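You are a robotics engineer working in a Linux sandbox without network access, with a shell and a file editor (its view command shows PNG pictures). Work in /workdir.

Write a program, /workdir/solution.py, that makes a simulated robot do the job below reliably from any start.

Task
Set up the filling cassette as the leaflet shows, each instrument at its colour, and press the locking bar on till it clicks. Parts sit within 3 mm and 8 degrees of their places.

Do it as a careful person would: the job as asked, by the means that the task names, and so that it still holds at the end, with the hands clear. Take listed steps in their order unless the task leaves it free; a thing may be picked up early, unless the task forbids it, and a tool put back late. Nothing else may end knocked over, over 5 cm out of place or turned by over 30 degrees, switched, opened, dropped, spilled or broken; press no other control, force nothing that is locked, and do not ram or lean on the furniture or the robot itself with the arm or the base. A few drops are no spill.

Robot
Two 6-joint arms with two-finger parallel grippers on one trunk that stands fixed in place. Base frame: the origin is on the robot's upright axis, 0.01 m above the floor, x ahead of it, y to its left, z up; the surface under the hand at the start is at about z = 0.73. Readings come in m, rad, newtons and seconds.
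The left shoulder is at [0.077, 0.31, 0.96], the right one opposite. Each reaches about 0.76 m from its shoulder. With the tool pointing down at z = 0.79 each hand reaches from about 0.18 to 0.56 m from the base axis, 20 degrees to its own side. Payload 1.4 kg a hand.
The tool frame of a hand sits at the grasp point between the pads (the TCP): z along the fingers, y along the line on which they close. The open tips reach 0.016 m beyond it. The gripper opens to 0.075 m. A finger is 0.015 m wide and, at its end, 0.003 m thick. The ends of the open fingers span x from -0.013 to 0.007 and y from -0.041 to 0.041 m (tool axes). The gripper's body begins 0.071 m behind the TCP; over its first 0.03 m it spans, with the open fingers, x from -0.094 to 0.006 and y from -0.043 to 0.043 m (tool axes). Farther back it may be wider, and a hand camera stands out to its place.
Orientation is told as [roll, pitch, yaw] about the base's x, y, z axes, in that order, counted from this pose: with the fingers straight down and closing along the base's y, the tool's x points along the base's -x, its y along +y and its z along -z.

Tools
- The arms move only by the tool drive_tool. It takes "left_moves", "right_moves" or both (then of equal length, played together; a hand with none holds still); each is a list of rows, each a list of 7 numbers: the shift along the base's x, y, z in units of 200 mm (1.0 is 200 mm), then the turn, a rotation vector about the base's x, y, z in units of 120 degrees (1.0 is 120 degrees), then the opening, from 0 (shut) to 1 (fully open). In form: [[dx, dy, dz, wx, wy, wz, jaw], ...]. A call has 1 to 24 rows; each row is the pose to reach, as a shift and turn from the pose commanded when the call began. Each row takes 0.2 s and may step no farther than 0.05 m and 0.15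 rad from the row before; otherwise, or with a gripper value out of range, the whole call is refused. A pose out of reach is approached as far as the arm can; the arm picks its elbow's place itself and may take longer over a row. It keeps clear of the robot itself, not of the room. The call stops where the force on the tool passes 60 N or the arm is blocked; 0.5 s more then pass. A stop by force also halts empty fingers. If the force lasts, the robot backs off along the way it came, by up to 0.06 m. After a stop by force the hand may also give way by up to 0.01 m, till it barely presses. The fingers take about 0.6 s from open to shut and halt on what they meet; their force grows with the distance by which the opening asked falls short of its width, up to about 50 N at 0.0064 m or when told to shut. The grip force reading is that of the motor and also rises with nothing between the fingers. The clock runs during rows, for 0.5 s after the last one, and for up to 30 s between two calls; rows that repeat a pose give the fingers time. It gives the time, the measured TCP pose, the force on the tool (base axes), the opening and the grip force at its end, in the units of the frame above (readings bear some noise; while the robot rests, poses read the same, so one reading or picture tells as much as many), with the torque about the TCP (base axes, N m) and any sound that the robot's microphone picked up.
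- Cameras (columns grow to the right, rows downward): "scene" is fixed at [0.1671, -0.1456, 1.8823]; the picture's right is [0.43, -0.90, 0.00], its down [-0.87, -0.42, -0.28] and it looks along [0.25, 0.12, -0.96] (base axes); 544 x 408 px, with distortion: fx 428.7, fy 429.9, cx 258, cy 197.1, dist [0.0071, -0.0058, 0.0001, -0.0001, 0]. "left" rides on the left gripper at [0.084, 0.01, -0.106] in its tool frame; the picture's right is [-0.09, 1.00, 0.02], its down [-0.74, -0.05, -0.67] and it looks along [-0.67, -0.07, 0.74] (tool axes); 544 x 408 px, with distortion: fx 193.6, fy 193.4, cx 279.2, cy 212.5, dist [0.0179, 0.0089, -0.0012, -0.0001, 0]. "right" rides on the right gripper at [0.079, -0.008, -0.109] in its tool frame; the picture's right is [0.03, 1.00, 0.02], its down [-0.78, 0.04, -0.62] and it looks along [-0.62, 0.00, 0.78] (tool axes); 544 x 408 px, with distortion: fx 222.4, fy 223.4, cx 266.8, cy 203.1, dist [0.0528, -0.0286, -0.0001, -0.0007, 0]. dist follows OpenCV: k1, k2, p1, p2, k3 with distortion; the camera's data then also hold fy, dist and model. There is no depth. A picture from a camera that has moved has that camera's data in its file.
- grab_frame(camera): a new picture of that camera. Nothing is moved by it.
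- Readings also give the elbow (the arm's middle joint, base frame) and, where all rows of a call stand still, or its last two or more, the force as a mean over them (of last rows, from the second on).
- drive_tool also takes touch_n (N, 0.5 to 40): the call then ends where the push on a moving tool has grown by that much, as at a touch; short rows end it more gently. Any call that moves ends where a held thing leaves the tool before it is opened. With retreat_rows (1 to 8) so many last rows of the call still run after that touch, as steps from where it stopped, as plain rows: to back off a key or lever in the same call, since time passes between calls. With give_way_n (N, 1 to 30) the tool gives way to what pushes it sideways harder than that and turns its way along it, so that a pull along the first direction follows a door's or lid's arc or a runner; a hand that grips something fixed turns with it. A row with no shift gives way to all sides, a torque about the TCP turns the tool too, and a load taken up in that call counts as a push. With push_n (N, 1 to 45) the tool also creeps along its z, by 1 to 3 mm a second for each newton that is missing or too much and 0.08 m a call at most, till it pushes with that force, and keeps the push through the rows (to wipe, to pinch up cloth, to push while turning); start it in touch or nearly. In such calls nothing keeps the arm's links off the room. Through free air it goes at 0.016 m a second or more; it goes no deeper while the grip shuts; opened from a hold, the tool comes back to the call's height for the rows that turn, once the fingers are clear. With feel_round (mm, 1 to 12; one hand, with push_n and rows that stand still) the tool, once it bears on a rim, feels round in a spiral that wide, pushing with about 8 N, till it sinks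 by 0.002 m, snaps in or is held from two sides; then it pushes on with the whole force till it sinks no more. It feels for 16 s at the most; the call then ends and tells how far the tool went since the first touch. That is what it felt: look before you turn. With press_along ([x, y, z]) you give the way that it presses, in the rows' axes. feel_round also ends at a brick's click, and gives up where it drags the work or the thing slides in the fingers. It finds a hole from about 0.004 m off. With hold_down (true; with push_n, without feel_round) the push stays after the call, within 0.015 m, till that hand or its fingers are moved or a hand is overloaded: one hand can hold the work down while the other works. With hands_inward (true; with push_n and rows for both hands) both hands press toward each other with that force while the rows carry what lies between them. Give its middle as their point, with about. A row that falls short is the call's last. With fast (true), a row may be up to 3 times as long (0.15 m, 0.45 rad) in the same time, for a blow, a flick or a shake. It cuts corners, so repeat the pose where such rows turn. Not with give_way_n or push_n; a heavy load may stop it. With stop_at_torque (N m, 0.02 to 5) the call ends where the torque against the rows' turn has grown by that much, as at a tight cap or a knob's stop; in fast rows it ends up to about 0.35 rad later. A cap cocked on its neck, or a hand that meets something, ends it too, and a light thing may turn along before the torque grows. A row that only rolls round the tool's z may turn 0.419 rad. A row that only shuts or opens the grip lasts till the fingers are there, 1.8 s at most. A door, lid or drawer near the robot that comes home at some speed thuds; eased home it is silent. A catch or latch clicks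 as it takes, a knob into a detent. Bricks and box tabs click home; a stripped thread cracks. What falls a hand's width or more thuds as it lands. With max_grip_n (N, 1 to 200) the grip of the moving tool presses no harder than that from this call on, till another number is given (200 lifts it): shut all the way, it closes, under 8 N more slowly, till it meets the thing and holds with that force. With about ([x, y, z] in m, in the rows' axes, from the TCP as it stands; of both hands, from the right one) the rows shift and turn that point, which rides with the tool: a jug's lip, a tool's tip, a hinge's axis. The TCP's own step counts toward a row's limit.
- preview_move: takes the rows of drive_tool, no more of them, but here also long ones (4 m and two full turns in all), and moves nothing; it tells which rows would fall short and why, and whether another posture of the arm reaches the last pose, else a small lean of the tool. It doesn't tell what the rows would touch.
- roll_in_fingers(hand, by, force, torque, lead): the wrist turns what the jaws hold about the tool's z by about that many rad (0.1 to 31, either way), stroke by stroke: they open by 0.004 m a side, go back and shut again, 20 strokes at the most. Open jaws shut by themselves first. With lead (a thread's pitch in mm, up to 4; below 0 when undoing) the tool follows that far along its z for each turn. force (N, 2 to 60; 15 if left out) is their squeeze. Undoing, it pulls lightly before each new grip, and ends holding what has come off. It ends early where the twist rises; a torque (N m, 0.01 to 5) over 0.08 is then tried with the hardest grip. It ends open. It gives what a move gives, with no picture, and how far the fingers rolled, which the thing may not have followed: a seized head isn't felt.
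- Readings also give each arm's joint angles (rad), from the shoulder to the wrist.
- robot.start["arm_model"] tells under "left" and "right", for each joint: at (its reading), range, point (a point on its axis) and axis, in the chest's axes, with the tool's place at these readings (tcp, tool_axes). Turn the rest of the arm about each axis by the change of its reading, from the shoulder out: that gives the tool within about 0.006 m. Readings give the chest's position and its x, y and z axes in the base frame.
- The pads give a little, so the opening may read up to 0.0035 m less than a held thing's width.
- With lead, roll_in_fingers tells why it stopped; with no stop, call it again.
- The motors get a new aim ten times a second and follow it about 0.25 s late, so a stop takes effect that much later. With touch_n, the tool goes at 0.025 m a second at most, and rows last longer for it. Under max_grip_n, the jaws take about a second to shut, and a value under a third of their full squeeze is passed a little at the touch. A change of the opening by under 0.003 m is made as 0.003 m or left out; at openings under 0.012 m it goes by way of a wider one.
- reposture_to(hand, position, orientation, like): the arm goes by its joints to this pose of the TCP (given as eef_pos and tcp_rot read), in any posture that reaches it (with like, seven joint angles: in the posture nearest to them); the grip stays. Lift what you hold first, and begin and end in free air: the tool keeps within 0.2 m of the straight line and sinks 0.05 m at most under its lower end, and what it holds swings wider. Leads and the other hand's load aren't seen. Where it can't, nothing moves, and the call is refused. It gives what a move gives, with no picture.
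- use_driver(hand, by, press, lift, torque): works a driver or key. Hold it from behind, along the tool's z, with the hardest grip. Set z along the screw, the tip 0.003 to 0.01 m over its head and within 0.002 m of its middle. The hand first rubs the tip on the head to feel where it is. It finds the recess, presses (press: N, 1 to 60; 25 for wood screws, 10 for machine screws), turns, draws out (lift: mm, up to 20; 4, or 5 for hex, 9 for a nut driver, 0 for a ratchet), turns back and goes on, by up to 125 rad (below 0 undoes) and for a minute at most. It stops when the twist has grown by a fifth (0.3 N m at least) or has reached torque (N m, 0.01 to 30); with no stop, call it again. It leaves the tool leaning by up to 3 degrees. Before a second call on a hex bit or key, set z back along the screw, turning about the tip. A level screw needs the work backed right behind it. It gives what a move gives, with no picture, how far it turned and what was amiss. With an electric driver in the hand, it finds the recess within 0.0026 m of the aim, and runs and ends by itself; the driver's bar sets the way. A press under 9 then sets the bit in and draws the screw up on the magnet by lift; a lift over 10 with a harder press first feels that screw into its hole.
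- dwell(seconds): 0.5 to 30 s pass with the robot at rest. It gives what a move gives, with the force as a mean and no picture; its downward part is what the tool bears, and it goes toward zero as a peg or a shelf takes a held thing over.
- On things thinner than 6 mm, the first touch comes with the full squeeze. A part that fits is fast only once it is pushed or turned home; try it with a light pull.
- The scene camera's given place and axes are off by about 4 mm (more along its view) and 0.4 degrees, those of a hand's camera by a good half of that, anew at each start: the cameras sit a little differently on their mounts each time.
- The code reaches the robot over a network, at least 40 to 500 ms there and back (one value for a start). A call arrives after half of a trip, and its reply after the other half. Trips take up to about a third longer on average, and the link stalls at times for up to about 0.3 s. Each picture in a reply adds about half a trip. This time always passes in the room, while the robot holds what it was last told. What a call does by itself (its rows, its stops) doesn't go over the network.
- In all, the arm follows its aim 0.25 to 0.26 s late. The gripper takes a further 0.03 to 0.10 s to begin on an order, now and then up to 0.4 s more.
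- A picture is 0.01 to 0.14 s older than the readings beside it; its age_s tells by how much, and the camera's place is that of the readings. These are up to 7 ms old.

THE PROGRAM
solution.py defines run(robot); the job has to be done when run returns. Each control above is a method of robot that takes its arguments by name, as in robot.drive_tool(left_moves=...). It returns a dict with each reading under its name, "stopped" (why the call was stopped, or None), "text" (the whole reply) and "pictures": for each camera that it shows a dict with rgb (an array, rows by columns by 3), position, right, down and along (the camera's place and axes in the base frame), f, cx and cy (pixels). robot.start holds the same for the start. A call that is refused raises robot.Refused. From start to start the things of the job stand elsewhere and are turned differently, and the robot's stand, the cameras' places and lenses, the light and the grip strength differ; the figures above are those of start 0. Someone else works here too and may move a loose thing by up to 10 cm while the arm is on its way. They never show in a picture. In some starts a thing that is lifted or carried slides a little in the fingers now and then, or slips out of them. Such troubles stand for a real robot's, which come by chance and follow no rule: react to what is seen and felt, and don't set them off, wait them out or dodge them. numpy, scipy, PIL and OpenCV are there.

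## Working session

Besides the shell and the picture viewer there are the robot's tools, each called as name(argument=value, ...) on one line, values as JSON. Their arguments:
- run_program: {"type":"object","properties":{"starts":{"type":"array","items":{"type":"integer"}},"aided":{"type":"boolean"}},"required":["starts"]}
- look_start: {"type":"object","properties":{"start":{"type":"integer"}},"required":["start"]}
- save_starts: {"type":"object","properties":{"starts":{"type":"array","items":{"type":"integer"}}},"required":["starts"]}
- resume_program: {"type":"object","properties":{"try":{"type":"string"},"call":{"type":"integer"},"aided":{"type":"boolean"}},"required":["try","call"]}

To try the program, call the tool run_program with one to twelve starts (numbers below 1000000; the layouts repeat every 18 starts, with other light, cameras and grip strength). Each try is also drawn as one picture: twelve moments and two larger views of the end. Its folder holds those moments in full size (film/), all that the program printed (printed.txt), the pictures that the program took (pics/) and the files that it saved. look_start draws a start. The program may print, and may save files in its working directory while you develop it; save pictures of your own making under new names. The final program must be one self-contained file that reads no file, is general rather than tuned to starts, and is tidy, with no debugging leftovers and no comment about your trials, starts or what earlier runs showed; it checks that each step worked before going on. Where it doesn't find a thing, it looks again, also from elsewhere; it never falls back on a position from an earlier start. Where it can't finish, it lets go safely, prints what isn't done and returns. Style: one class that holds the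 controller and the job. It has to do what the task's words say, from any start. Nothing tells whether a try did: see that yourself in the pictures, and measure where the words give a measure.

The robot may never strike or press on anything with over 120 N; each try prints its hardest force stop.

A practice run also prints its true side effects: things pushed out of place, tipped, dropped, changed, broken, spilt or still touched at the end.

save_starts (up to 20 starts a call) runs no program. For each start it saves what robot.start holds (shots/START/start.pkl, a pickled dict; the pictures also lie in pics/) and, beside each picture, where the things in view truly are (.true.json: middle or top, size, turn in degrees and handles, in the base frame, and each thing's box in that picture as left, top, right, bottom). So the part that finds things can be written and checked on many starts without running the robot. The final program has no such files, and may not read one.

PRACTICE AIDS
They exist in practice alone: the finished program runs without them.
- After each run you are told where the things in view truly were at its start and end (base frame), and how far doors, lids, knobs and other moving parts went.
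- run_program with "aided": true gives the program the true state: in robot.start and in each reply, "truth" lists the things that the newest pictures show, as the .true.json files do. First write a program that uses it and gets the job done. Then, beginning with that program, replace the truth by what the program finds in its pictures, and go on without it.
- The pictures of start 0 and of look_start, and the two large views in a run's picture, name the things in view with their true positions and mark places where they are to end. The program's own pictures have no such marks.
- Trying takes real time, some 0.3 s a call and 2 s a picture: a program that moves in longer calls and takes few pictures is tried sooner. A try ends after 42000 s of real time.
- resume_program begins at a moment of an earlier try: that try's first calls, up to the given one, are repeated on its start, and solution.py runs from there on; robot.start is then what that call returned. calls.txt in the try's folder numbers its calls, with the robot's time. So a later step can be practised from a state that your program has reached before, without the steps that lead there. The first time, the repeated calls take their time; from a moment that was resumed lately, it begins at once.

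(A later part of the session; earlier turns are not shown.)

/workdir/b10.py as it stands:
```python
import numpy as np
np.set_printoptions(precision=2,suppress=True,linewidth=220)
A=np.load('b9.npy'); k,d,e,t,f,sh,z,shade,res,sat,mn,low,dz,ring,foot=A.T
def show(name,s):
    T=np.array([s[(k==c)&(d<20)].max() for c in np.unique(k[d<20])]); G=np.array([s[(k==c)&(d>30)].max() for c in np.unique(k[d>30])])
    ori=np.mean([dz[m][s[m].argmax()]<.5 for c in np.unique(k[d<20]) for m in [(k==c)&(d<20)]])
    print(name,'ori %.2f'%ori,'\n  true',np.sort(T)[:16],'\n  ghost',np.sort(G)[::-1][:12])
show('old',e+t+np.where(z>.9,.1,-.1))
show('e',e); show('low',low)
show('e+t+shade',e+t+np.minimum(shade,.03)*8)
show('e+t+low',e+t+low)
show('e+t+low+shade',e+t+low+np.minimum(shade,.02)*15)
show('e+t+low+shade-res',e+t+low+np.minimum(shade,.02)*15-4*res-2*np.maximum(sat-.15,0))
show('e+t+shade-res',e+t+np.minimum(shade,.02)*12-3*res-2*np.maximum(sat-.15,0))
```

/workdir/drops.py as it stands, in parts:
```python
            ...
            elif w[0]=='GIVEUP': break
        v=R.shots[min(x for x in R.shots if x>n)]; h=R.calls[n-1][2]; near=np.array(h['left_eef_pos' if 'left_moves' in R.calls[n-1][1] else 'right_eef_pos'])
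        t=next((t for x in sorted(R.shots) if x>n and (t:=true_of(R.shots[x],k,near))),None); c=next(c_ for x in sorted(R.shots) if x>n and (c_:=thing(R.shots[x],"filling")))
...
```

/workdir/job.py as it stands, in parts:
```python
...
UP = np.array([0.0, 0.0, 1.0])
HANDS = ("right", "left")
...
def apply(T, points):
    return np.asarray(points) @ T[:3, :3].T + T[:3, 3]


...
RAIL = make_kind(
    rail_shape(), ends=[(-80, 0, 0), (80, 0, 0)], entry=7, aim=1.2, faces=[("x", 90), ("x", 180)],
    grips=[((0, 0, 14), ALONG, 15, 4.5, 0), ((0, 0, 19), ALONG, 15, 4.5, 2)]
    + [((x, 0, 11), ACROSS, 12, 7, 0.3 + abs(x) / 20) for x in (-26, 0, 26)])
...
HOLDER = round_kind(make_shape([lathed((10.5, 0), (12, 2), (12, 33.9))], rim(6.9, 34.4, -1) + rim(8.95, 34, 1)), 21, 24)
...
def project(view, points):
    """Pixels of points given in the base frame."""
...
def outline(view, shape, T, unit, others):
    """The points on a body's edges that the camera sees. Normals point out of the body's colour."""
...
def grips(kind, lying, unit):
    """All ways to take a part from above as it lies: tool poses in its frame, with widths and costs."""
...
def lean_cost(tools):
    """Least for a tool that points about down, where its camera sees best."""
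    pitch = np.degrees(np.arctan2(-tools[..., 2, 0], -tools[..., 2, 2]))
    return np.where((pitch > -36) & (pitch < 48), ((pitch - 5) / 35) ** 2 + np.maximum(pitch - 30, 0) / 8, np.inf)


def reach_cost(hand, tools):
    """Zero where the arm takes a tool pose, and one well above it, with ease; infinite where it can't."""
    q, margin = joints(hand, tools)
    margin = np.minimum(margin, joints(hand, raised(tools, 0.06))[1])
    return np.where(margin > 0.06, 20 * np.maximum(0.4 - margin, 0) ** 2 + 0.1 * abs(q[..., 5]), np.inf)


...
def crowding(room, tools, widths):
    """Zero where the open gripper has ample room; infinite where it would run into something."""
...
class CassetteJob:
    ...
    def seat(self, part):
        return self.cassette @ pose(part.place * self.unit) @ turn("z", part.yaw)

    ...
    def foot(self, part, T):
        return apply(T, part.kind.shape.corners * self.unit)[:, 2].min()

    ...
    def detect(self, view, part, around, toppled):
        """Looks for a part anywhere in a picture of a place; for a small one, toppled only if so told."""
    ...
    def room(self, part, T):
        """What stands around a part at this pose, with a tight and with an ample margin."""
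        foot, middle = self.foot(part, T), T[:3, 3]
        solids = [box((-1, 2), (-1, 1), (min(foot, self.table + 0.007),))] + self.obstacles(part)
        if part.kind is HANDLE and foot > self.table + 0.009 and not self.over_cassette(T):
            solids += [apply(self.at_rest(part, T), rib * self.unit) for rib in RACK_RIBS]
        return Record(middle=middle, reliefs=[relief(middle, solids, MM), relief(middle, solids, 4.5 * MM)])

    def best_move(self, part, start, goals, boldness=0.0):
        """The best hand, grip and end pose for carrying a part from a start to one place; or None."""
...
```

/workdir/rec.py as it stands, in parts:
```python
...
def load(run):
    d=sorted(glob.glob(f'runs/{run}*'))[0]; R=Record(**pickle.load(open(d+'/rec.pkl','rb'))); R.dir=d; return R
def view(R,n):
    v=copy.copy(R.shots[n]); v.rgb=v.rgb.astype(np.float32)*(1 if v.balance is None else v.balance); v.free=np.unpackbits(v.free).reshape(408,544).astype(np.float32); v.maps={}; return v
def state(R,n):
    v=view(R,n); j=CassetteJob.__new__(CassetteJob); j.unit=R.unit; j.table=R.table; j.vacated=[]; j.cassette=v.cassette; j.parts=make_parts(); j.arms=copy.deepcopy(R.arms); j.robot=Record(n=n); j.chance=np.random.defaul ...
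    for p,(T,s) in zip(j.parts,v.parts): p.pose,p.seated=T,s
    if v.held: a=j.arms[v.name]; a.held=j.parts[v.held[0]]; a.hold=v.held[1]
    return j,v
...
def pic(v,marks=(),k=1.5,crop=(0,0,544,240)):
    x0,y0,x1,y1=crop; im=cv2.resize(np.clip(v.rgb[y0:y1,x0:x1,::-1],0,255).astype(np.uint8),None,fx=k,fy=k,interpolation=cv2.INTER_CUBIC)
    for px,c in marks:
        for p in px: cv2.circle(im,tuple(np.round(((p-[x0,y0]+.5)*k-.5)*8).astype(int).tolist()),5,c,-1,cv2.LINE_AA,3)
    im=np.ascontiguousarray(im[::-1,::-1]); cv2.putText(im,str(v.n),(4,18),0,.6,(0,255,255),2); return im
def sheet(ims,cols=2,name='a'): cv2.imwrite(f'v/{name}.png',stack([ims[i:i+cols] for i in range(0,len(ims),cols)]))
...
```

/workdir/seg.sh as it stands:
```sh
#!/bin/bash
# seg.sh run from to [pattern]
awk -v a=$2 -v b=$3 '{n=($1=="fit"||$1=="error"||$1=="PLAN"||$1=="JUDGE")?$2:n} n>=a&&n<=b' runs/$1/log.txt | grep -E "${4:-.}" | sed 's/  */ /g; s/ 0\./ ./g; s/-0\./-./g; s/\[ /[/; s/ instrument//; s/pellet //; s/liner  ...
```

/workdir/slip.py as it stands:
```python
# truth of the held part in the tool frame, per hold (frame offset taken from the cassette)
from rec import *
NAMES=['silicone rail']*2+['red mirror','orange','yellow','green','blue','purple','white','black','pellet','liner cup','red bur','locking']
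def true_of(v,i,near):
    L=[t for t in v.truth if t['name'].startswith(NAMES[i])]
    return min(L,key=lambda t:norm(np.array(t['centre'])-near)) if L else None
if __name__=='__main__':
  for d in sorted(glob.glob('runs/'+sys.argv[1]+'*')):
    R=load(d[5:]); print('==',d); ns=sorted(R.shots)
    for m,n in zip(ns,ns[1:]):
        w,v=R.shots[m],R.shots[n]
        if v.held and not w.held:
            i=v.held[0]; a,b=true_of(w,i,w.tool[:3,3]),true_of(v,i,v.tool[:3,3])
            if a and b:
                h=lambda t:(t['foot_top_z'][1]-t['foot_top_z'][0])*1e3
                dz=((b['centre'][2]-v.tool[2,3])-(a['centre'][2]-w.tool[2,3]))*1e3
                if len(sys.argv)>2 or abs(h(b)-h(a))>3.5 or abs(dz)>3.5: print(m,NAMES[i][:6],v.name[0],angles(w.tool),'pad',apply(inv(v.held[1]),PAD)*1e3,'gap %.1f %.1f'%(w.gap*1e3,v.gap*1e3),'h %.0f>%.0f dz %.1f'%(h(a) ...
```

```bash
cd /workdir && sed -i "s/,j.foot(p,T)-j.table))/,j.foot(p,T)-j.table,*T.ravel()))/" b9.py && export OMP_NUM_THREADS=1 OPENBLAS_NUM_THREADS=1; python3 b9.py; sed -i "s/ring,foot=A.T/ring,foot=A.T[:15]/" b10.py; cat > b11.py <<'E'
from slip import *
B=pickle.load(open('b1.pkl','rb')); A=np.load('b9.npy'); k,d,e,t,f,sh,z,shade,res,sat,mn,low,dz,ring,foot=A.T[:15]
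s=eval(sys.argv[1]); ims=[]; W=40
def best(mask): return sorted([np.flatnonzero(mask&(k==c))[s[mask&(k==c)].argmax()] for c in np.unique(k[mask])],key=lambda i:s[i])
for i in best(d>30)[::-1][:14]+best(d<20)[:14]:
    o=B[int(k[i])]; v=view(o['R'],o['n']); T=A[i,15:].reshape(4,4); u=o['R'].unit
    x,y=np.clip(project(v,apply(T,UP*17*u)),W,[544-W,408-W]).astype(int); v.n='%d %.2f h%d'%(k[i],s[i],foot[i]*1e3); ims.append(pic(v,[(outline(v,HOLDER.shape,T,u,()).pixels[::2],(0,0,255))],2.5,(x-W,y-W,x+W,y+W)))
sheet(ims,7)
E
python3 b11.py "e+t+np.minimum(shade,.02)*12-3*res-2*np.maximum(sat-.15,0)"
```

```text
(no output)
```

View /workdir/v/a.png

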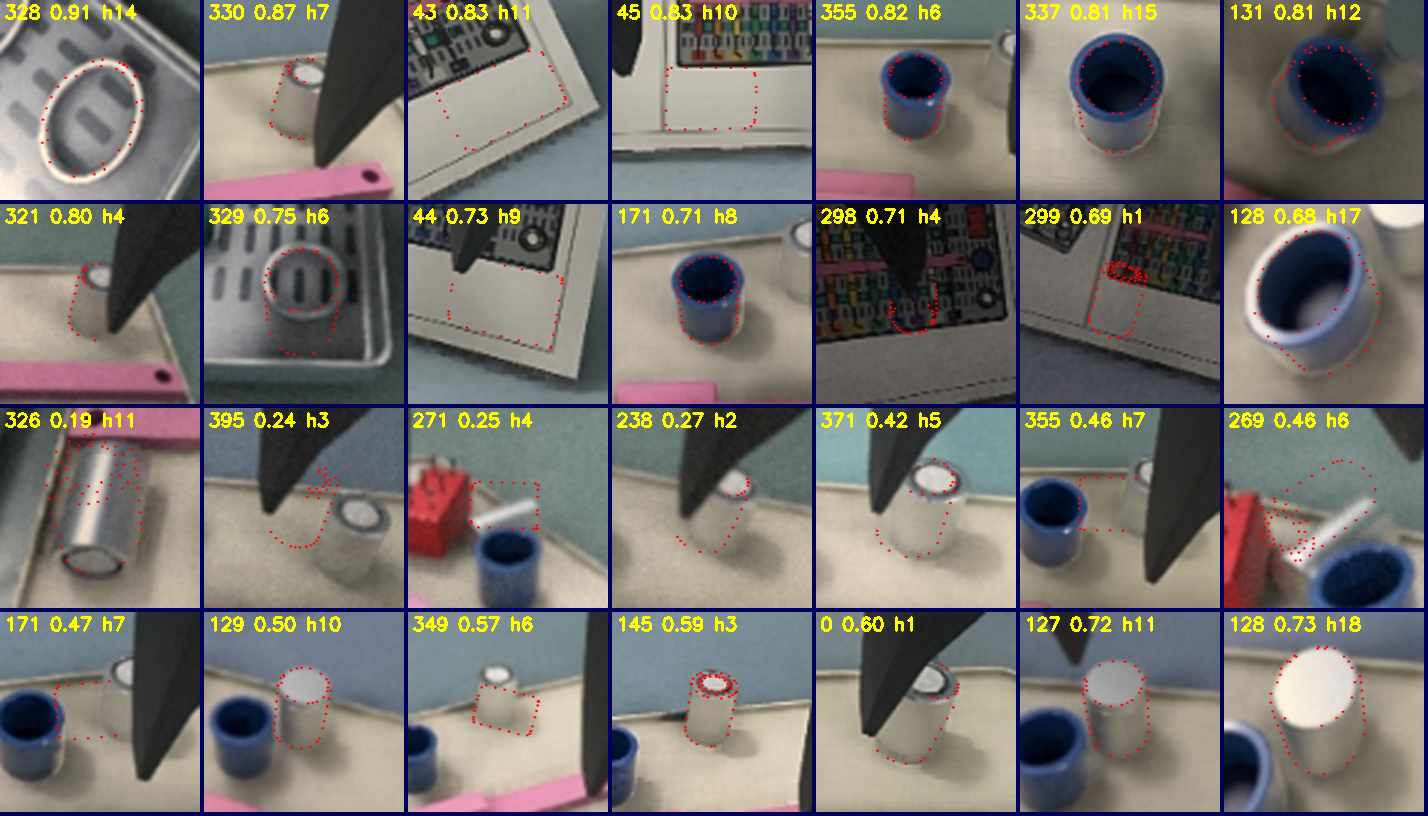

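```bash
cd /workdir && cat > b10.py <<'E'
from slip import *
np.set_printoptions(precision=2,suppress=True,linewidth=220)
B=pickle.load(open('b1.pkl','rb')); A=np.load('b9.npy'); k,d,e,t,f,sh,z,shade,res,sat,mn,low,dz,ring,foot=A.T[:15]
P=np.array([apply(a[15:].reshape(4,4),UP*.017) for a in A])
cup=np.array([norm((p-c['centre'])[:2]) if (c:=true_of(B[int(i)]['R'].shots[B[int(i)]['n']],11,0)) else 1 for i,p in zip(k,P)])
ok=(cup>.035)&(sh>.7)&(f+.4*e>.9); rt=t-(f-.8); s=e+t
for name,m in (('up',z>.7),('side',abs(z)<.7),('down',z<-.7)):
    for lab,mm in (('true',(d<20)&(dz<.5)),('ghost',d>35)):
        mask=m&mm&(ok|(lab=='true')&(sh>.7)); I=sorted([np.flatnonzero(mask&(k==c))[s[mask&(k==c)].argmax()] for c in np.unique(k[mask])],key=lambda i:s[i]); I=I[:12] if lab=='true' else I[::-1][:12]
        print(name,lab)
        for nm,x in (('s',s),('e',e),('rt',rt),('shade',shade*10),('low',low))+((('x',P[:,0]),) if lab=='ghost' else ()): print('  ',nm,*(x[I]*100).round().astype(int))
E
python3 b10.py
```

```text
up true
   s 52 66 66 74 74 81 82 84 88 90 92 100
   e 51 54 53 63 60 61 55 62 68 72 71 75
   rt 0 6 8 2 11 12 15 12 18 16 17 16
   shade 6 13 5 11 33 22 7 34 25 12 11 25
   low 38 41 27 63 46 53 22 48 38 46 40 51
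up ghost
   s 63 62 62 62 59 58 57 56 54 52 51 51
   e 51 48 45 46 45 37 46 42 37 35 40 31
   rt 4 4 5 6 4 6 5 6 0 0 5 3
   shade 11 8 10 9 6 7 2 3 10 2 8 5
   low 34 31 24 26 27 17 24 23 9 6 32 17
   x 71 72 70 70 73 55 67 69 60 70 70 57
side true
   s 31 41 73 74 75 75 76 76 83 103
   e 31 27 71 71 71 67 72 72 71 79
   rt 0 3 0 0 0 0 0 0 0 15
   shade 54 8 99 99 95 53 92 96 82 44
   low 14 6 63 61 62 59 62 62 60 67
side ghost
   s 78 77 73 67 66 64 62 62 61 60 59 58
   e 60 60 56 59 50 63 45 45 56 46 45 44
   rt 0 0 0 0 0 0 0 0 0 0 0 0
   shade 4 6 6 128 7 98 2 3 25 7 5 7
   low 38 35 25 54 30 43 22 8 9 11 25 26
   x 67 67 69 76 59 43 47 36 55 59 59 59
down true
   s 37 55 57
   e 44 47 50
   rt 0 0 0
   shade 45 24 29
   low 30 29 38
down ghost
   s 73 70 62 60 59 59 58 58 57 57 52 50
   e 65 72 50 52 50 42 51 45 49 49 52 44
   rt 0 0 0 0 0 0 0 0 0 0 0 0
   shade 51 25 4 6 10 3 22 5 9 2 5 6
   low 61 65 35 38 34 29 42 32 37 35 34 29
   x 42 41 70 72 70 67 42 71 70 70 68 57
```

```bash
cd /workdir && cat > g3.py <<'E'
# why is there no final move?  run:n:part
from rec import *
for a in sys.argv[1:]:
    r,n,i=a.split(':'); R=load(r); n=min(m for m in R.shots if m>=int(n)); j,v=state(R,n); p=j.parts[int(i)]
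    if p.pose is None:
        m=max(x for x in R.shots if x<n); j,v=state(R,m); p=j.parts[int(i)]; t=[t for t in v.truth if p.name.split()[0] in t['name']][0]; j.detect(v,p,np.array(t['centre'][:2]),True)
    T=p.pose; tools,widths,costs=grips(p.kind,T,j.unit); seats=j.seat(p)@np.array(p.turns)
    f=lambda x:int(np.isfinite(x).sum()); reach=np.min([reach_cost(h,T@tools) for h in HANDS],0)+lean_cost(T@tools)+costs; cr=crowding(j.room(p,T),T@tools,widths)
    m=j.best_move(p,T,seats)
    print(a,(inv(j.cassette)@T)[:3,3]/j.unit,T[2,:3],'grips',f(costs),'reach',f(reach),'room',f(cr+costs),'both',f(reach+cr),'final',m and round(m.cost,1),'foot %.1f'%((j.foot(p,T)-j.table)*1e3))
    if p.kind is RAIL: print([(inv(j.cassette)@q.pose)[:3,3]/j.unit for q in j.parts[:2]])
E
python3 g3.py 014_start1:98:0 014_start1:117:0 014_start4:408:10 014_start4:588:12 014_start5:353:8 014_start12:877:13 014_start1:3126:13
```

```text
014_start1:98:0 [312.5 -54.3  21.6] [-0. -0. -1.] grips 96 reach 84 room 93 both 81 final None foot 7.9
[array([312.5, -54.3,  21.6]), array([318.9, -85.3,  -0.5])]
014_start1:117:0 [312.2 -55.1  19.7] [ 0.  0. -1.] grips 96 reach 84 room 91 both 79 final None foot 6.2
[array([312.2, -55.1,  19.7]), array([318.9, -85.3,  -0.5])]
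014_start4:408:10 [240.1  76.    9.5] [ 0.  1. -0.] grips 192 reach 43 room 2 both 0 final None foot 2.3
014_start4:588:12 [97.5 62.1  6. ] [-0.  0.  1.] grips 128 reach 40 room 81 both 33 final 1.1 foot 10.6
014_start5:353:8 [-159.7   24.7   -3.1] [0. 0. 1.] grips 1600 reach 650 room 0 both 0 final None foot -2.2Traceback (most recent call last):
  File "/workdir/g3.py", line 7, in <module>
    T=p.pose; tools,widths,costs=grips(p.kind,T,j.unit); seats=j.seat(p)@np.array(p.turns)
                                 ~~~~~^^^^^^^^^^^^^^^^^
  File "/workdir/job.py", line 843, in grips
    x, y, z = side * lying[:3, :3] @ axis
                     ~~~~~^^^^^^^^
TypeError: 'NoneType' object is not subscriptable
```

```bash
cd /workdir && python3 - <<'E'
from slip import *
R=load('014_start4')
for n in (189,191,192): print(R.calls[n-1][2]['text'][305:].replace('\n',' ')[:400], len(R.calls[n-1][1].get('left_moves',[])))
R=load('016_start38')
for n in (100,200,214,219,223,227,235):
    v=R.shots[min(R.shots,key=lambda m:abs(m-n))]; t=true_of(v,7,0); print(v.n,t and (t['centre'],t['yaw']),v.parts[7][0] is not None and v.parts[7][0][:3,3]*1e3)
E
./seg.sh 016_start38 208 236 'purple' | head -24; grep -n "purple" runs/016_start38/log.txt | head -5 | sed 's/  */ /g'
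```

```text
] left hand out of reach, approached as far as the arm can: row 18 (row 18: the arm can't take that pose from this posture; short by 0.002 m and 0.105 rad) right_eef_pos: [0.2418, -0.48, 0.9583] right_tcp_rot: [-0.005, 0.0, -0.031] right_contact_force: [-2.1, 3.3, -2.1] right_torque: [0.0, -0.03, -0.04] right_finger_gap: 0.0751 right_grip_force: 0.0 right_joint angles: [-0.674, 0.068, 0.0, 1.843,  24
] left hand out of reach, approached as far as the arm can: row 1 (row 1: the arm can't take that pose from this posture; short by 0.021 m and 0.0 rad) right_eef_pos: [0.2418, -0.48, 0.9583] right_tcp_rot: [-0.005, 0.0, -0.031] right_contact_force: [-2.4, 2.4, -1.6] right_torque: [0.03, -0.05, -0.01] right_finger_gap: 0.0751 right_grip_force: 0.1 right_joint angles: [-0.674, 0.068, 0.0, 1.843, 1.2 17
29] left_elbow: [0.2421, 0.1781, 1.1331] right_eef_pos: [0.2418, -0.48, 0.9583] right_tcp_rot: [-0.005, 0.0, -0.031] right_contact_force: [-2.4, 1.6, -1.3] right_mean force: [-2.36, 2.19, -1.45] right_torque: [0.01, -0.01, -0.01] right_finger_gap: 0.0751 right_grip_force: 0.1 right_joint angles: [-0.674, 0.068, 0.0, 1.843, 1.229, 1.576, -0.644] right_elbow: [0.09, -0.3239, 1.2229] left joints allo 17
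100 ([0.452, 0.242, 0.756], -103.0) [471.3 225.3 754.4]
199 ([0.452, 0.242, 0.756], -103.0) [470.7 224.1 753.7]
213 ([0.452, 0.242, 0.756], -103.0) [470.7 224.1 753.7]
219 ([0.452, 0.242, 0.756], -103.0) False
223 ([0.452, 0.242, 0.756], -103.0) [474.  224.  751.2]
227 ([0.452, 0.242, 0.756], -103.0) False
235 ([0.451, 0.241, 0.756], -103.0) [470.5 223.1 754.5]
PLAN 211 purple left yaw -16 pitch 20 roll 0 > yaw 6 pitch 20 roll -0 cost .5 [. -. 1.5] 
 fit 213 purple [-1. .3 2.1 .1 .2 5.6] sh 1.00 e .42 t .24 f .65 
 fit 213 purple [-.8 .2 1.8 .1 .3 5.5] sh 1.00 e .42 t .24 f .67 
 fit 213 purple [-1.2 .4 2.3 1.5 5.1 5.4] sh 1.00 e .41 t .23 f .66 
 fit 215 purple [.8 -.1 -.9 -. -.2 .4] sh 1.00 e .35 t .12 f .55 NO
 fit 215 purple [.8 -.1 -1. -.1 -.2 .2] sh 1.00 e .35 t .12 f .55 NO
 fit 215 purple [.9 -.2 -1. -.3 -1.1 .5] sh 1.00 e .35 t .12 f .55 NO
SETBACK 215 the purple is not where it was
 search purple [469.7 224.4]
 fit 219 purple [1.2 .2 -1.7 . . -17.5] sh 1.00 e .36 t .29 f .65 
 fit 219 purple [2.4 .1 -4.3 -5. -18.6 -19.6] sh 1.00 e .37 t .31 f .65 
 fit 219 purple [.3 3.7 -.8 .1 .1 216.6] sh 1.00 e .25 t .17 f .50 NO
 fit 219 purple [2.1 2.7 1.4 -62.1 -107.6 198.8] sh 1.00 e .25 t .17 f .47 NO
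 fit 219 purple [-1.3 -2.5 -1.4 . .5 -135.7] sh 1.00 e .28 t .11 f .39 NO
 fit 219 purple [-.5 -.7 -1.5 1.5 28.3 -76.5] sh 1.00 e .22 t .07 f .36 NO
 fit 219 purple [.8 -3.6 .4 -.1 -.1 181.7] sh 1.00 e .20 t .08 f .25 NO
 fit 219 purple [.8 -3.6 .1 -5.4 -9.4 182. ] sh 1.00 e .20 t .08 f .25 NO
 fit 219 purple [-3. . 6.2 -.4 -1.3 -17.7] sh 1.00 e .35 t .33 f .66 
 fit 219 purple [-2.2 -.1 5. -11.8 -44. -21. ] sh 1.00 e .38 t .32 f .67 
 fit 219 purple [-.5 4.3 -. . .1 229.7] sh 1.00 e .29 t .23 f .56 
 fit 219 purple [.4 4. .6 56. 96.9 238.8] sh 1.00 e .30 t .22 f .58 
 fit 219 purple [-1.7 -1.8 -.5 . .7 -139.6] sh 1.00 e .28 t .13 f .42 NO
 fit 219 purple [-5.1 -1.1 1.9 -2.2 -41.1 -141.4] sh 1.00 e .28 t .13 f .42 NO
 fit 219 purple [4.2 1.1 .3 -. -.3 -120.5] sh 1.00 e .22 t .08 f .24 NO
110: fit 39 purple instrument [ 1.9 0.1 0.6 0. 0. -15.9] sh 1.00 e 0.41 t 0.25 f 0.57 
111: fit 39 purple instrument [ -5.6 4. 0.3 0. 0.1 165. ] sh 1.00 e 0.29 t 0.18 f 0.48 NO
112: fit 39 purple instrument [ -1.6 -4.4 -0.5 0. 0.2 -182.4] sh 1.00 e 0.29 t 0.15 f 0.38 NO
113: fit 39 purple instrument [ -2.1 -4.1 2.1 -0.1 -0.1 209.8] sh 1.00 e 0.26 t 0.09 f 0.25 NO
114: fit 39 purple instrument [ 0.3 0.9 2.2 -0. -0.1 -14.2] sh 1.00 e 0.40 t 0.30 f 0.62 
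```

```bash
cd /workdir && wc -l src/*.py dev/*.py && cat build.sh && cat ed.py && cat src/1a_geo.py src/1b_shapes.py
```

```text
  160 src/1a_geo.py
  170 src/1b_shapes.py
  207 src/2a_vis.py
  291 src/2b_parts.py
   75 src/2c_plan.py
  237 src/3a_job.py
  302 src/3b_job.py
  296 src/3c_job.py
   24 dev/base.py
   20 dev/drop.py
   26 dev/fine.py
   16 dev/full.py
   25 dev/model.py
 1849 total
#!/bin/bash
cd /workdir
cat src/*.py dev/base.py > job.py
if [ -n "$1" ]; then cat job.py $(for t in "$@"; do echo dev/$t.py; done) > solution.py; else cat src/*.py | grep -v '#dev$' > solution.py; fi
python3 -m py_compile solution.py
def sub(p,*pairs):
    p='src/'+p+'.py'; s=open(p).read()
    for a,b in zip(pairs[::2],pairs[1::2]):
        assert s.count(a)==1,(p,a[:60],s.count(a))
        s=s.replace(a,b)
    open(p,'w').write(s)
def between(p,a,b,new):
    p='src/'+p+'.py'; s=open(p).read(); i=s.index(a); k=s.index(b,i) if b else len(s)
    open(p,'w').write(s[:i]+new+s[k:])
"""Sets up the dental filling cassette: rails, instruments, small fittings, locking bar.

The slotted floor of the cassette serves as a measuring target for the hand cameras. It first
calibrates both arms, and then guides every held part into its seat. Lengths are in metres;
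tables of shapes are in millimetres at nominal size, and the common scale is measured.
"""
from contextlib import suppress
from types import SimpleNamespace as Record

import cv2
import numpy as np
from numpy.linalg import inv, norm
from scipy.optimize import least_squares
from scipy.spatial import ConvexHull
from scipy.spatial.transform import Rotation

MM = 0.001
UP = np.array([0.0, 0.0, 1.0])
HANDS = ("right", "left")
SIDE = {"left": 1.0, "right": -1.0}


# ---------------------------------------------------------------- poses

def rot(vector):
    return cv2.Rodrigues(np.array(vector, float))[0]


def rotvec(R):
    return Rotation.from_matrix(R).as_rotvec()


def pose(position=(0, 0, 0), R=np.eye(3)):
    T = np.eye(4)
    T[:3, :3], T[:3, 3] = R, position
    return T


def twist(v):
    return pose(v[:3], rot(v[3:]))


def untwist(T):
    return np.r_[T[:3, 3], rotvec(T[:3, :3])]


def turn(axis, degrees):
    return pose(R=rot(np.eye(3)["xyz".index(axis)] * np.radians(degrees)))


def raised(T, height):
    return pose(UP * height) @ T


def apply(T, points):
    return np.asarray(points) @ T[:3, :3].T + T[:3, 3]


def difference(A, B):
    """Shift and turn, in base axes, that lead from pose B to pose A."""
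    return np.r_[A[:3, 3] - B[:3, 3], rotvec(A[:3, :3] @ B[:3, :3].T)]


def nudged(T, v):
    return pose(T[:3, 3] + v[:3], rot(v[3:]) @ T[:3, :3])


def wrap(angle):
    return (angle + np.pi) % (2 * np.pi) - np.pi


DOWN = turn("y", 180)

# ---------------------------------------------------------------- arms

UPPER_ARM, FOREARM, FOREARM_BEND = 0.264, np.hypot(0.06, 0.245), np.arctan2(0.06, 0.245)
LINKS = np.array([[0, 0, 0], [0.02, 0, 0], [0, 0, UPPER_ARM], [-0.06, 0, 0.245], [0, 0, 0.074], [0, 0, 0]])
AXES = np.eye(3)[[2, 1, 1, 1, 0, 2]]
WRIST_TO_TCP = np.array([0.044, 0, 0.1663])
JAW = 0.075
FINGER_TIP = np.array([5.5, 39.5, 16.3]) * MM
PAD = np.array([-0.8, 0, 9.3]) * MM


def shoulder(hand):
    return np.array([0.06, 0.3 * SIDE[hand], 0.96])


def chain(hand, q):
    """The tool's pose, and a point on and the direction of each joint's axis."""
    R, p, points, axes = np.eye(3), shoulder(hand), [], []
    for link, axis, angle in zip(LINKS, AXES, q):
        p = p + R @ link
        R = R @ rot(axis * angle)
        points.append(p)
        axes.append(R @ axis)
    return pose(p + R @ WRIST_TO_TCP, R), np.array(points), np.array(axes)


def joints(hand, T):
    """Joint angles for tool poses (..., 4, 4), and the least margin to a limit in rad."""
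    R = T[..., :3, :3]
    wrist = T[..., :3, 3] - R @ WRIST_TO_TCP - shoulder(hand)
    q1 = np.arctan2(wrist[..., 1], wrist[..., 0])
    c, s = np.cos(q1)[..., None], np.sin(q1)[..., None]
    ahead, across = c * R[..., 0, :] + s * R[..., 1, :], c * R[..., 1, :] - s * R[..., 0, :]
    q5, q6 = -np.arcsin(np.clip(across[..., 2], -1, 1)), np.arctan2(across[..., 0], across[..., 1])
    pitch = np.arctan2(ahead[..., 2], R[..., 2, 2]) % (2 * np.pi)
    out = np.hypot(wrist[..., 0], wrist[..., 1]) - LINKS[1, 0] - LINKS[4, 2] * np.sin(pitch)
    rise = wrist[..., 2] - LINKS[4, 2] * np.cos(pitch)
    cosine = (out ** 2 + rise ** 2 - UPPER_ARM ** 2 - FOREARM ** 2) / (2 * UPPER_ARM * FOREARM)
    bend = np.arccos(np.clip(cosine, -1, 1))
    q2 = np.arctan2(out, rise) - np.arctan2(FOREARM * np.sin(bend), UPPER_ARM + FOREARM * np.cos(bend))
    q3 = bend + FOREARM_BEND
    q4 = pitch - q2 - q3
    margin = np.min([1.5 * bend - 0.51 - 5 * np.maximum(cosine - 1, 0), 3.05 - q3, 1.53 - abs(q4), 1.5 - abs(q5),
                     2.05 - abs(q6)], axis=0)
    return np.stack([q1, q2, q3, q4, q5, q6], -1), margin


def gravity_torque(hand, q):
    tool, points, axes = chain(hand, q)
    centres = np.array([points[1], (points[1] + points[2]) / 2, (points[2] + points[3]) / 2, points[4],
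                        points[4] + 0.03 * tool[:3, 2], apply(tool, [-0.035, 0, -0.1])])
    weights = -9.8 * np.outer([0, 1.4, 1.0, 0.45, 0.4, 0.7], UP)
    return np.array([np.cross(centres[j:] - points[j], weights[j:]).sum(0) @ axes[j] for j in range(6)])


def path(hand, A, B, step):
    """Poses from A to B: the wrist goes straight, and the tool turns the way its joints allow."""
    qa, qb = joints(hand, A)[0], joints(hand, B)[0]
    swing = (qb[0] - qb[5]) - (qa[0] - qa[5])
    quaternion = Rotation.from_matrix(B[:3, :3] @ A[:3, :3].T).as_quat()
    swing += wrap(2 * np.arctan2(quaternion[2], quaternion[3]) - swing)
    lean = rotvec(rot(-UP * swing) @ B[:3, :3] @ A[:3, :3].T)
    start, end = apply(A, -WRIST_TO_TCP), apply(B, -WRIST_TO_TCP)
    angle = np.hypot(swing, norm(lean))
    count = int(max((norm(end - start) + 0.12 * abs(swing) + 0.18 * norm(lean)) / step, angle / 0.13)) + 1
    poses = []
    for t in np.arange(1, count + 1) / count:
        T = pose(start + t * (end - start), rot(UP * swing * t) @ rot(lean * t) @ A[:3, :3]) @ pose(WRIST_TO_TCP)
        T[2, 3] = A[2, 3] + t * (B[2, 3] - A[2, 3])
        poses.append(T)
    return poses


def gripper_hulls(gap):
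    """Convex pieces of the fingers and of the gripper's body, in the tool frame."""
    sections = [(16.3, -8, 3.3), (0, -21, 5.5), (-13, -31, 7), (-45, -55, 22), (-56, -92, 25), (-70, -92, 25)]
    rings = [[(x, y, z) for x in (back, 6.5) for y in (0, thick)] for z, back, thick in sections]
    pieces = [np.array(a + b) * MM + [0, gap / 2, 0] for a, b in zip(rings, rings[1:])]
    return pieces + [p * [1, -1, 1] for p in pieces] + [box((-94, 7), (-50, 50), (-130, -56)) * MM]


def gripper_points(gap):
    """Points on the fingers, the gripper's body and the camera, in the tool frame."""
    hulls = gripper_hulls(gap) + [box((0, 95), (-24, 24), (-135, -100)) * MM]
    lines = [np.linspace(a, b, int(norm(a - b) / (0.006 - 0.2 * hull[:, 2].max())) + 2)
             for hull in hulls for i, a in enumerate(hull) for j, b in enumerate(hull[:i]) if i ^ j in (1, 2, 4)]
    return np.unique(np.vstack(lines).round(5), axis=0)


# ---------------------------------------------------------------- shapes

def box(xs, ys, zs):
    return np.array([(x, y, z) for x in xs for y in ys for z in zs], float)


def circle(radius, z, x=0.0, y=0.0, count=32):
    a = np.arange(count) * 2 * np.pi / count
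    return np.c_[x + radius * np.cos(a), y + radius * np.sin(a), np.full(count, float(z))]


def lathed(*profile):
    return np.vstack([circle(radius, z) for radius, z in profile])


def loop(points):
    """Edges of a figure on a level face; the body's colour lies to their left."""
    return [(a, b, UP, UP) for a, b in zip(points, np.roll(points, -1, 0))]


def hoop(points):
    """Edges of a line round a cylinder's wall."""
    pairs = [(a, b, a + b - 2 * points.mean(0)) for a, b in zip(points, np.roll(points, -1, 0))]
    return [(a, b, out / norm(out), out / norm(out)) for a, b, out in pairs]


def rim(radius, z, side, x=0.0):
    return loop(circle(radius, z, x, count=int(2.5 * radius) + 8)[::side])


def rounded(x, y, z, length, width, radius):
    """The outline of a level rectangle with round corners, from its middle and its half sides."""
    count = int(radius / 2) + 2
    arc = np.c_[np.cos(np.linspace(0, np.pi / 2, count)), np.sin(np.linspace(0, np.pi / 2, count))]
    arc = (arc - 1) * (radius - 0.01) + [length, width]
    points = np.vstack([arc, arc[::-1] * [-1, 1], -arc, arc[::-1] * [1, -1]]) + [x, y]
    return np.c_[points, np.full(len(points), z)][norm(points - np.roll(points, 1, 0), axis=1) > 0.1]


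def make_shape(pieces, marks=()):
    """A body of convex pieces: their planes, and points along its edges with the two faces' normals."""
    planes, samples = [], []
    edges = [(*mark, -1) for mark in marks]
    for index, piece in enumerate(pieces):
        hull = ConvexHull(piece)
        planes.append(np.unique(hull.equations.round(5), axis=0))
        for face, normal in enumerate(hull.equations[:, :3]):
            for corner, other in enumerate(hull.neighbors[face]):
                a, b = piece[np.delete(hull.simplices[face], corner)]
                if np.cross(b - a, normal) @ hull.equations[other, :3] < 0:
                    a, b = b, a
                if other > face and normal @ hull.equations[other, :3] < 0.9999:
                    edges.append((a, b, normal, hull.equations[other, :3], index))
    for a, b, left, right, index in edges:
        count = int(norm(b - a) / 3) + 1
        for t in (np.arange(count) + 0.5) / count:
            point = a + t * (b - a)
            if index < 0 or all((p @ np.r_[point, 1]).max() > 0.01 for i, p in enumerate(planes) if i != index):
                samples.append((point, (b - a) / count, left, right))
    points, steps, left, right = np.moveaxis(samples, 1, 0)
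    corners = np.vstack(pieces or [points])
    return Record(pieces=pieces, planes=planes, points=points, steps=steps, left=left, right=right,
                  corners=corners[ConvexHull(corners).vertices])


def rail_shape():
    teeth = []
    for x in range(-104, 105, 26):
        ends = np.clip([x - 7.4, x + 7.4], -104, 104)
        teeth.append(np.vstack([box(ends, (-6, 6), (8.9, 15.8)), box(ends + [1.7, -1.7], (-6, 6), (19.4,))]))
    return make_shape([box((-104, 104), (-6, 6), (0, 8.9))] + teeth)


def handle_shape():
    """An instrument's handle along x, with its eight grey rings."""
    marks = [edge for x in (-32, -28, -24, -20, 20, 24, 28, 32) for side in (-1, 1)
             for edge in hoop(circle(5.1, x + 0.6 * side, count=12)[::side, [2, 0, 1]])]
    return make_shape([lathed((2.9, -54), (5.03, -48.7), (5.03, 48.7), (2.9, 54))[:, [2, 0, 1]]], marks)


def make_kind(shape, grips, ends, entry, aim, leeway=2.5, turns=(0, 180), faces=(), extra=()):
    """What parts of one form have in common.

    grips: middle, direction of the jaws, width, how far the tips reach below the middle, and cost.
    ends: the points that have to meet the seat. entry: the height at which they meet its guides.
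    aim: how closely they are steered there. leeway: how far off its place the seated part may be.
    turns: the angles about z that leave the part as it is. faces: the other ways in which it may lie.
    """
    return Record(shape=shape, grips=grips, ends=np.array(ends), entry=entry, aim=aim, leeway=leeway,
                  turns=[turn("z", angle) for angle in turns], rests=[np.eye(4)] + [turn(*face) for face in faces],
                  solids=shape.pieces + list(extra), long=shape.corners.max() > 50)


def round_kind(shape, height, width):
    grips = [((0, 0, height), (np.cos(a), np.sin(a), 0), width, reach, cost)
             for a in np.radians(np.arange(0, 180, 15)) for reach, cost in ((8, 0), (3, 0.6))]
    return make_kind(shape, grips, ends=[(0, 0, 0), (0, 0, 10)], entry=7, aim=1.0, turns=range(0, 360, 15),
                     faces=[("x", 90), ("x", 180)])


ALONG, ACROSS = np.eye(3)[:2]
RAIL = make_kind(
    rail_shape(), ends=[(-80, 0, 0), (80, 0, 0)], entry=7, aim=1.2, faces=[("x", 90), ("x", 180)],
    grips=[((0, 0, 14), ALONG, 15, 4.5, 0), ((0, 0, 19), ALONG, 15, 4.5, 2)]
    + [((x, 0, 11), ACROSS, 12, 7, 0.3 + abs(x) / 20) for x in (-26, 0, 26)])
BAR = make_kind(
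    make_shape([box((-117, 117), (-8, 8), (0, 8.7)), box((-19.6, 19.6), (-5.8, 5.8), (9.8, 19))],
               rim(4, 8.7, -1, -109) + rim(4, 8.7, -1, 109)),
    ends=[(-109, 0, 0), (109, 0, 0)], entry=9.5, aim=0.9, faces=[("x", 90)],
    grips=[((0, 0, 14), ALONG, 40, 4.5, 0), ((0, 0, 19), ALONG, 40, 6, 2), ((0, 0, 14), ACROSS, 12, 4.5, 0.6)])
HANDLE = make_kind(
    handle_shape(), ends=[(-40, 0, 0), (40, 0, 0)], entry=8, aim=1.5, leeway=1.5,
    extra=[box((-84, 84), (-6, 6), (-1, 1))],
    grips=[((x, 0, 0), (0, np.cos(a), np.sin(a)), 10, reach, abs(x) / 20 + 4 * abs(a) + (8 - reach) * (10 + abs(x)) / 40)
           for x in (-20, -13, 0, 13, 20) for a in np.arange(-2, 3) * np.pi / 16 for reach in (8, 4.3)])
CUP = round_kind(make_shape([lathed((13.2, 0), (14.3, 2), (14.9, 27.6))], rim(12, 27.6, -1)), 18, 30)
HOLDER = round_kind(make_shape([lathed((10.5, 0), (12, 2), (12, 33.9))], rim(6.9, 34.4, -1) + rim(8.95, 34, 1)), 21, 24)
PLAIN_WALL = make_shape([], [edge for z in range(9, 29, 3) for edge in hoop(circle(12, z, count=24))])
STAND = make_kind(
    make_shape([np.vstack([box((-11.4, 11.4), (-21.2, 21.2), (0.4,)), box((-11.7, 11.7), (-21.5, 21.5), (24.5,))])]),
    ends=[(0, -22, 0), (0, 22, 0)], entry=7, aim=1.0, faces=[("y", 90), ("x", 90)],
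    extra=[box((-8, 8), (-16, 16), (24, 38))],
    grips=[((0, 0, 17), axis, width, reach, cost + (8 - reach) / 8)
           for axis, width, cost in ((ALONG, 24, 0.2), (ACROSS, 44, 0)) for reach in (8, 3)])

RACK_RIBS = [box((34 * side, 46 * side), (-45, 45), (0, 5)) for side in (-1, 1)]
COLOURS = ("red", "orange", "yellow", "green", "blue", "purple", "white", "black")
HUES = {"red": (1, 12, 0.45), "orange": (26, 11, 0.45), "yellow": (51, 11, 0.45), "green": (131, 20, 0.36),
        "blue": (216, 16, 0.48), "purple": (267, 18, 0.35), "teal": (174, 18, 0.45), "pink": (335, 16, 0.27),
        "copper": (7, 12, 0.55), "navy": (218, 18, 0.33)}
LANES = -115.0 + 26 * np.arange(8)
PATCHES = np.array([[(x, y, 0) for y in (-79, 79)] for x in LANES[:6]])
SLOTS = np.array([(x + 0.25, y - 0.25, 0) for x in range(-135, 136, 10) for y in range(-60, 61, 20)])
RIMS = [(0, 0, 17.4, 144, 94, 7), (117, -60, 6.3, 14.3, 14.3, 14.3), (117, -3, 6.3, 17.3, 17.3, 17.3),
        (117, 55, 6.6, 14.6, 24.5, 1)]
FLOOR_HEIGHT = 6.0
CASSETTE = ([box((-145, 145), (-95, 95), (-FLOOR_HEIGHT, 0)), box((100, 135), (-75, 81), (0, 7))]
            + [box((140 * side, 145 * side), (-95, 95), (0, 18)) for side in (-1, 1)]
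            + [box((-145, 145), (90 * side, 95 * side), (0, 18)) for side in (-1, 1)]
            + [box((x - 8, x + 8), (y - 9, y + 9), (0, 7)) for x in (-102, 54) for y in (-40, 40)]
            + [circle(radius, top, x) for x in (-133, 85) for radius, top in ((5.5, 20.5), (3.3, 30))])


def cassette_pattern():
    """What shows of the cassette: the floor's slots and patches, and the rims of the wall and the sockets."""
    figures = [rounded(x, y, 0, 2.05, 7.1, 2.05) for x, y, _ in SLOTS]
    figures += [rounded(x + 0.25, y - 0.25, 0, 9.7, 9, 2) for x in LANES for y in (-80.8, 80.8)]
    figures += [rounded(*place[:3], *np.subtract(place[3:], 0.9 * side))[::side] for place in RIMS for side in (1, -1)]
    shape = make_shape([], [edge for figure in figures for edge in loop(figure)])
    walls = [np.vstack([rounded(x, y, z, *size) for z in (0, 6.3)]) for x, y, _, *size in RIMS[1:]]
    for side in (-1, 1):
        walls += [box((143 * side, 145 * side), (-95, 95), (0, 17)), box((-145, 145), (93 * side, 95 * side), (0, 17))]
    shape.planes = make_shape(walls).planes
    return Record(name="cassette", kind=Record(shape=shape), colour="black")


PATTERN = cassette_pattern()


def make_parts():
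    """The parts in the leaflet's order, each with its seat in the cassette."""
    rows = [("rail", RAIL, "teal", (-24, y, 0), 0) for y in (40, -40)]
    rows += [(colour + " instrument", HANDLE, colour, (x, 0, 14.7), 90) for colour, x in zip(COLOURS, LANES)]
    rows += [("pellet holder", HOLDER, "line", (117, -60, 0), 0), ("liner cup", CUP, "navy", (117, -3, 0), 0),
             ("bur stand", STAND, "copper", (117, 55, 0), 0), ("locking bar", BAR, "pink", (-24, 0, 20.5), 0)]
    return [Record(name=name, kind=kind, colour=colour, place=np.array(place), yaw=yaw, pose=None, last=None,
                   turns=kind.turns[:1] if colour == "red" else kind.turns, seated=False, mirages=[])
            for name, kind, colour, place, yaw in rows]
```

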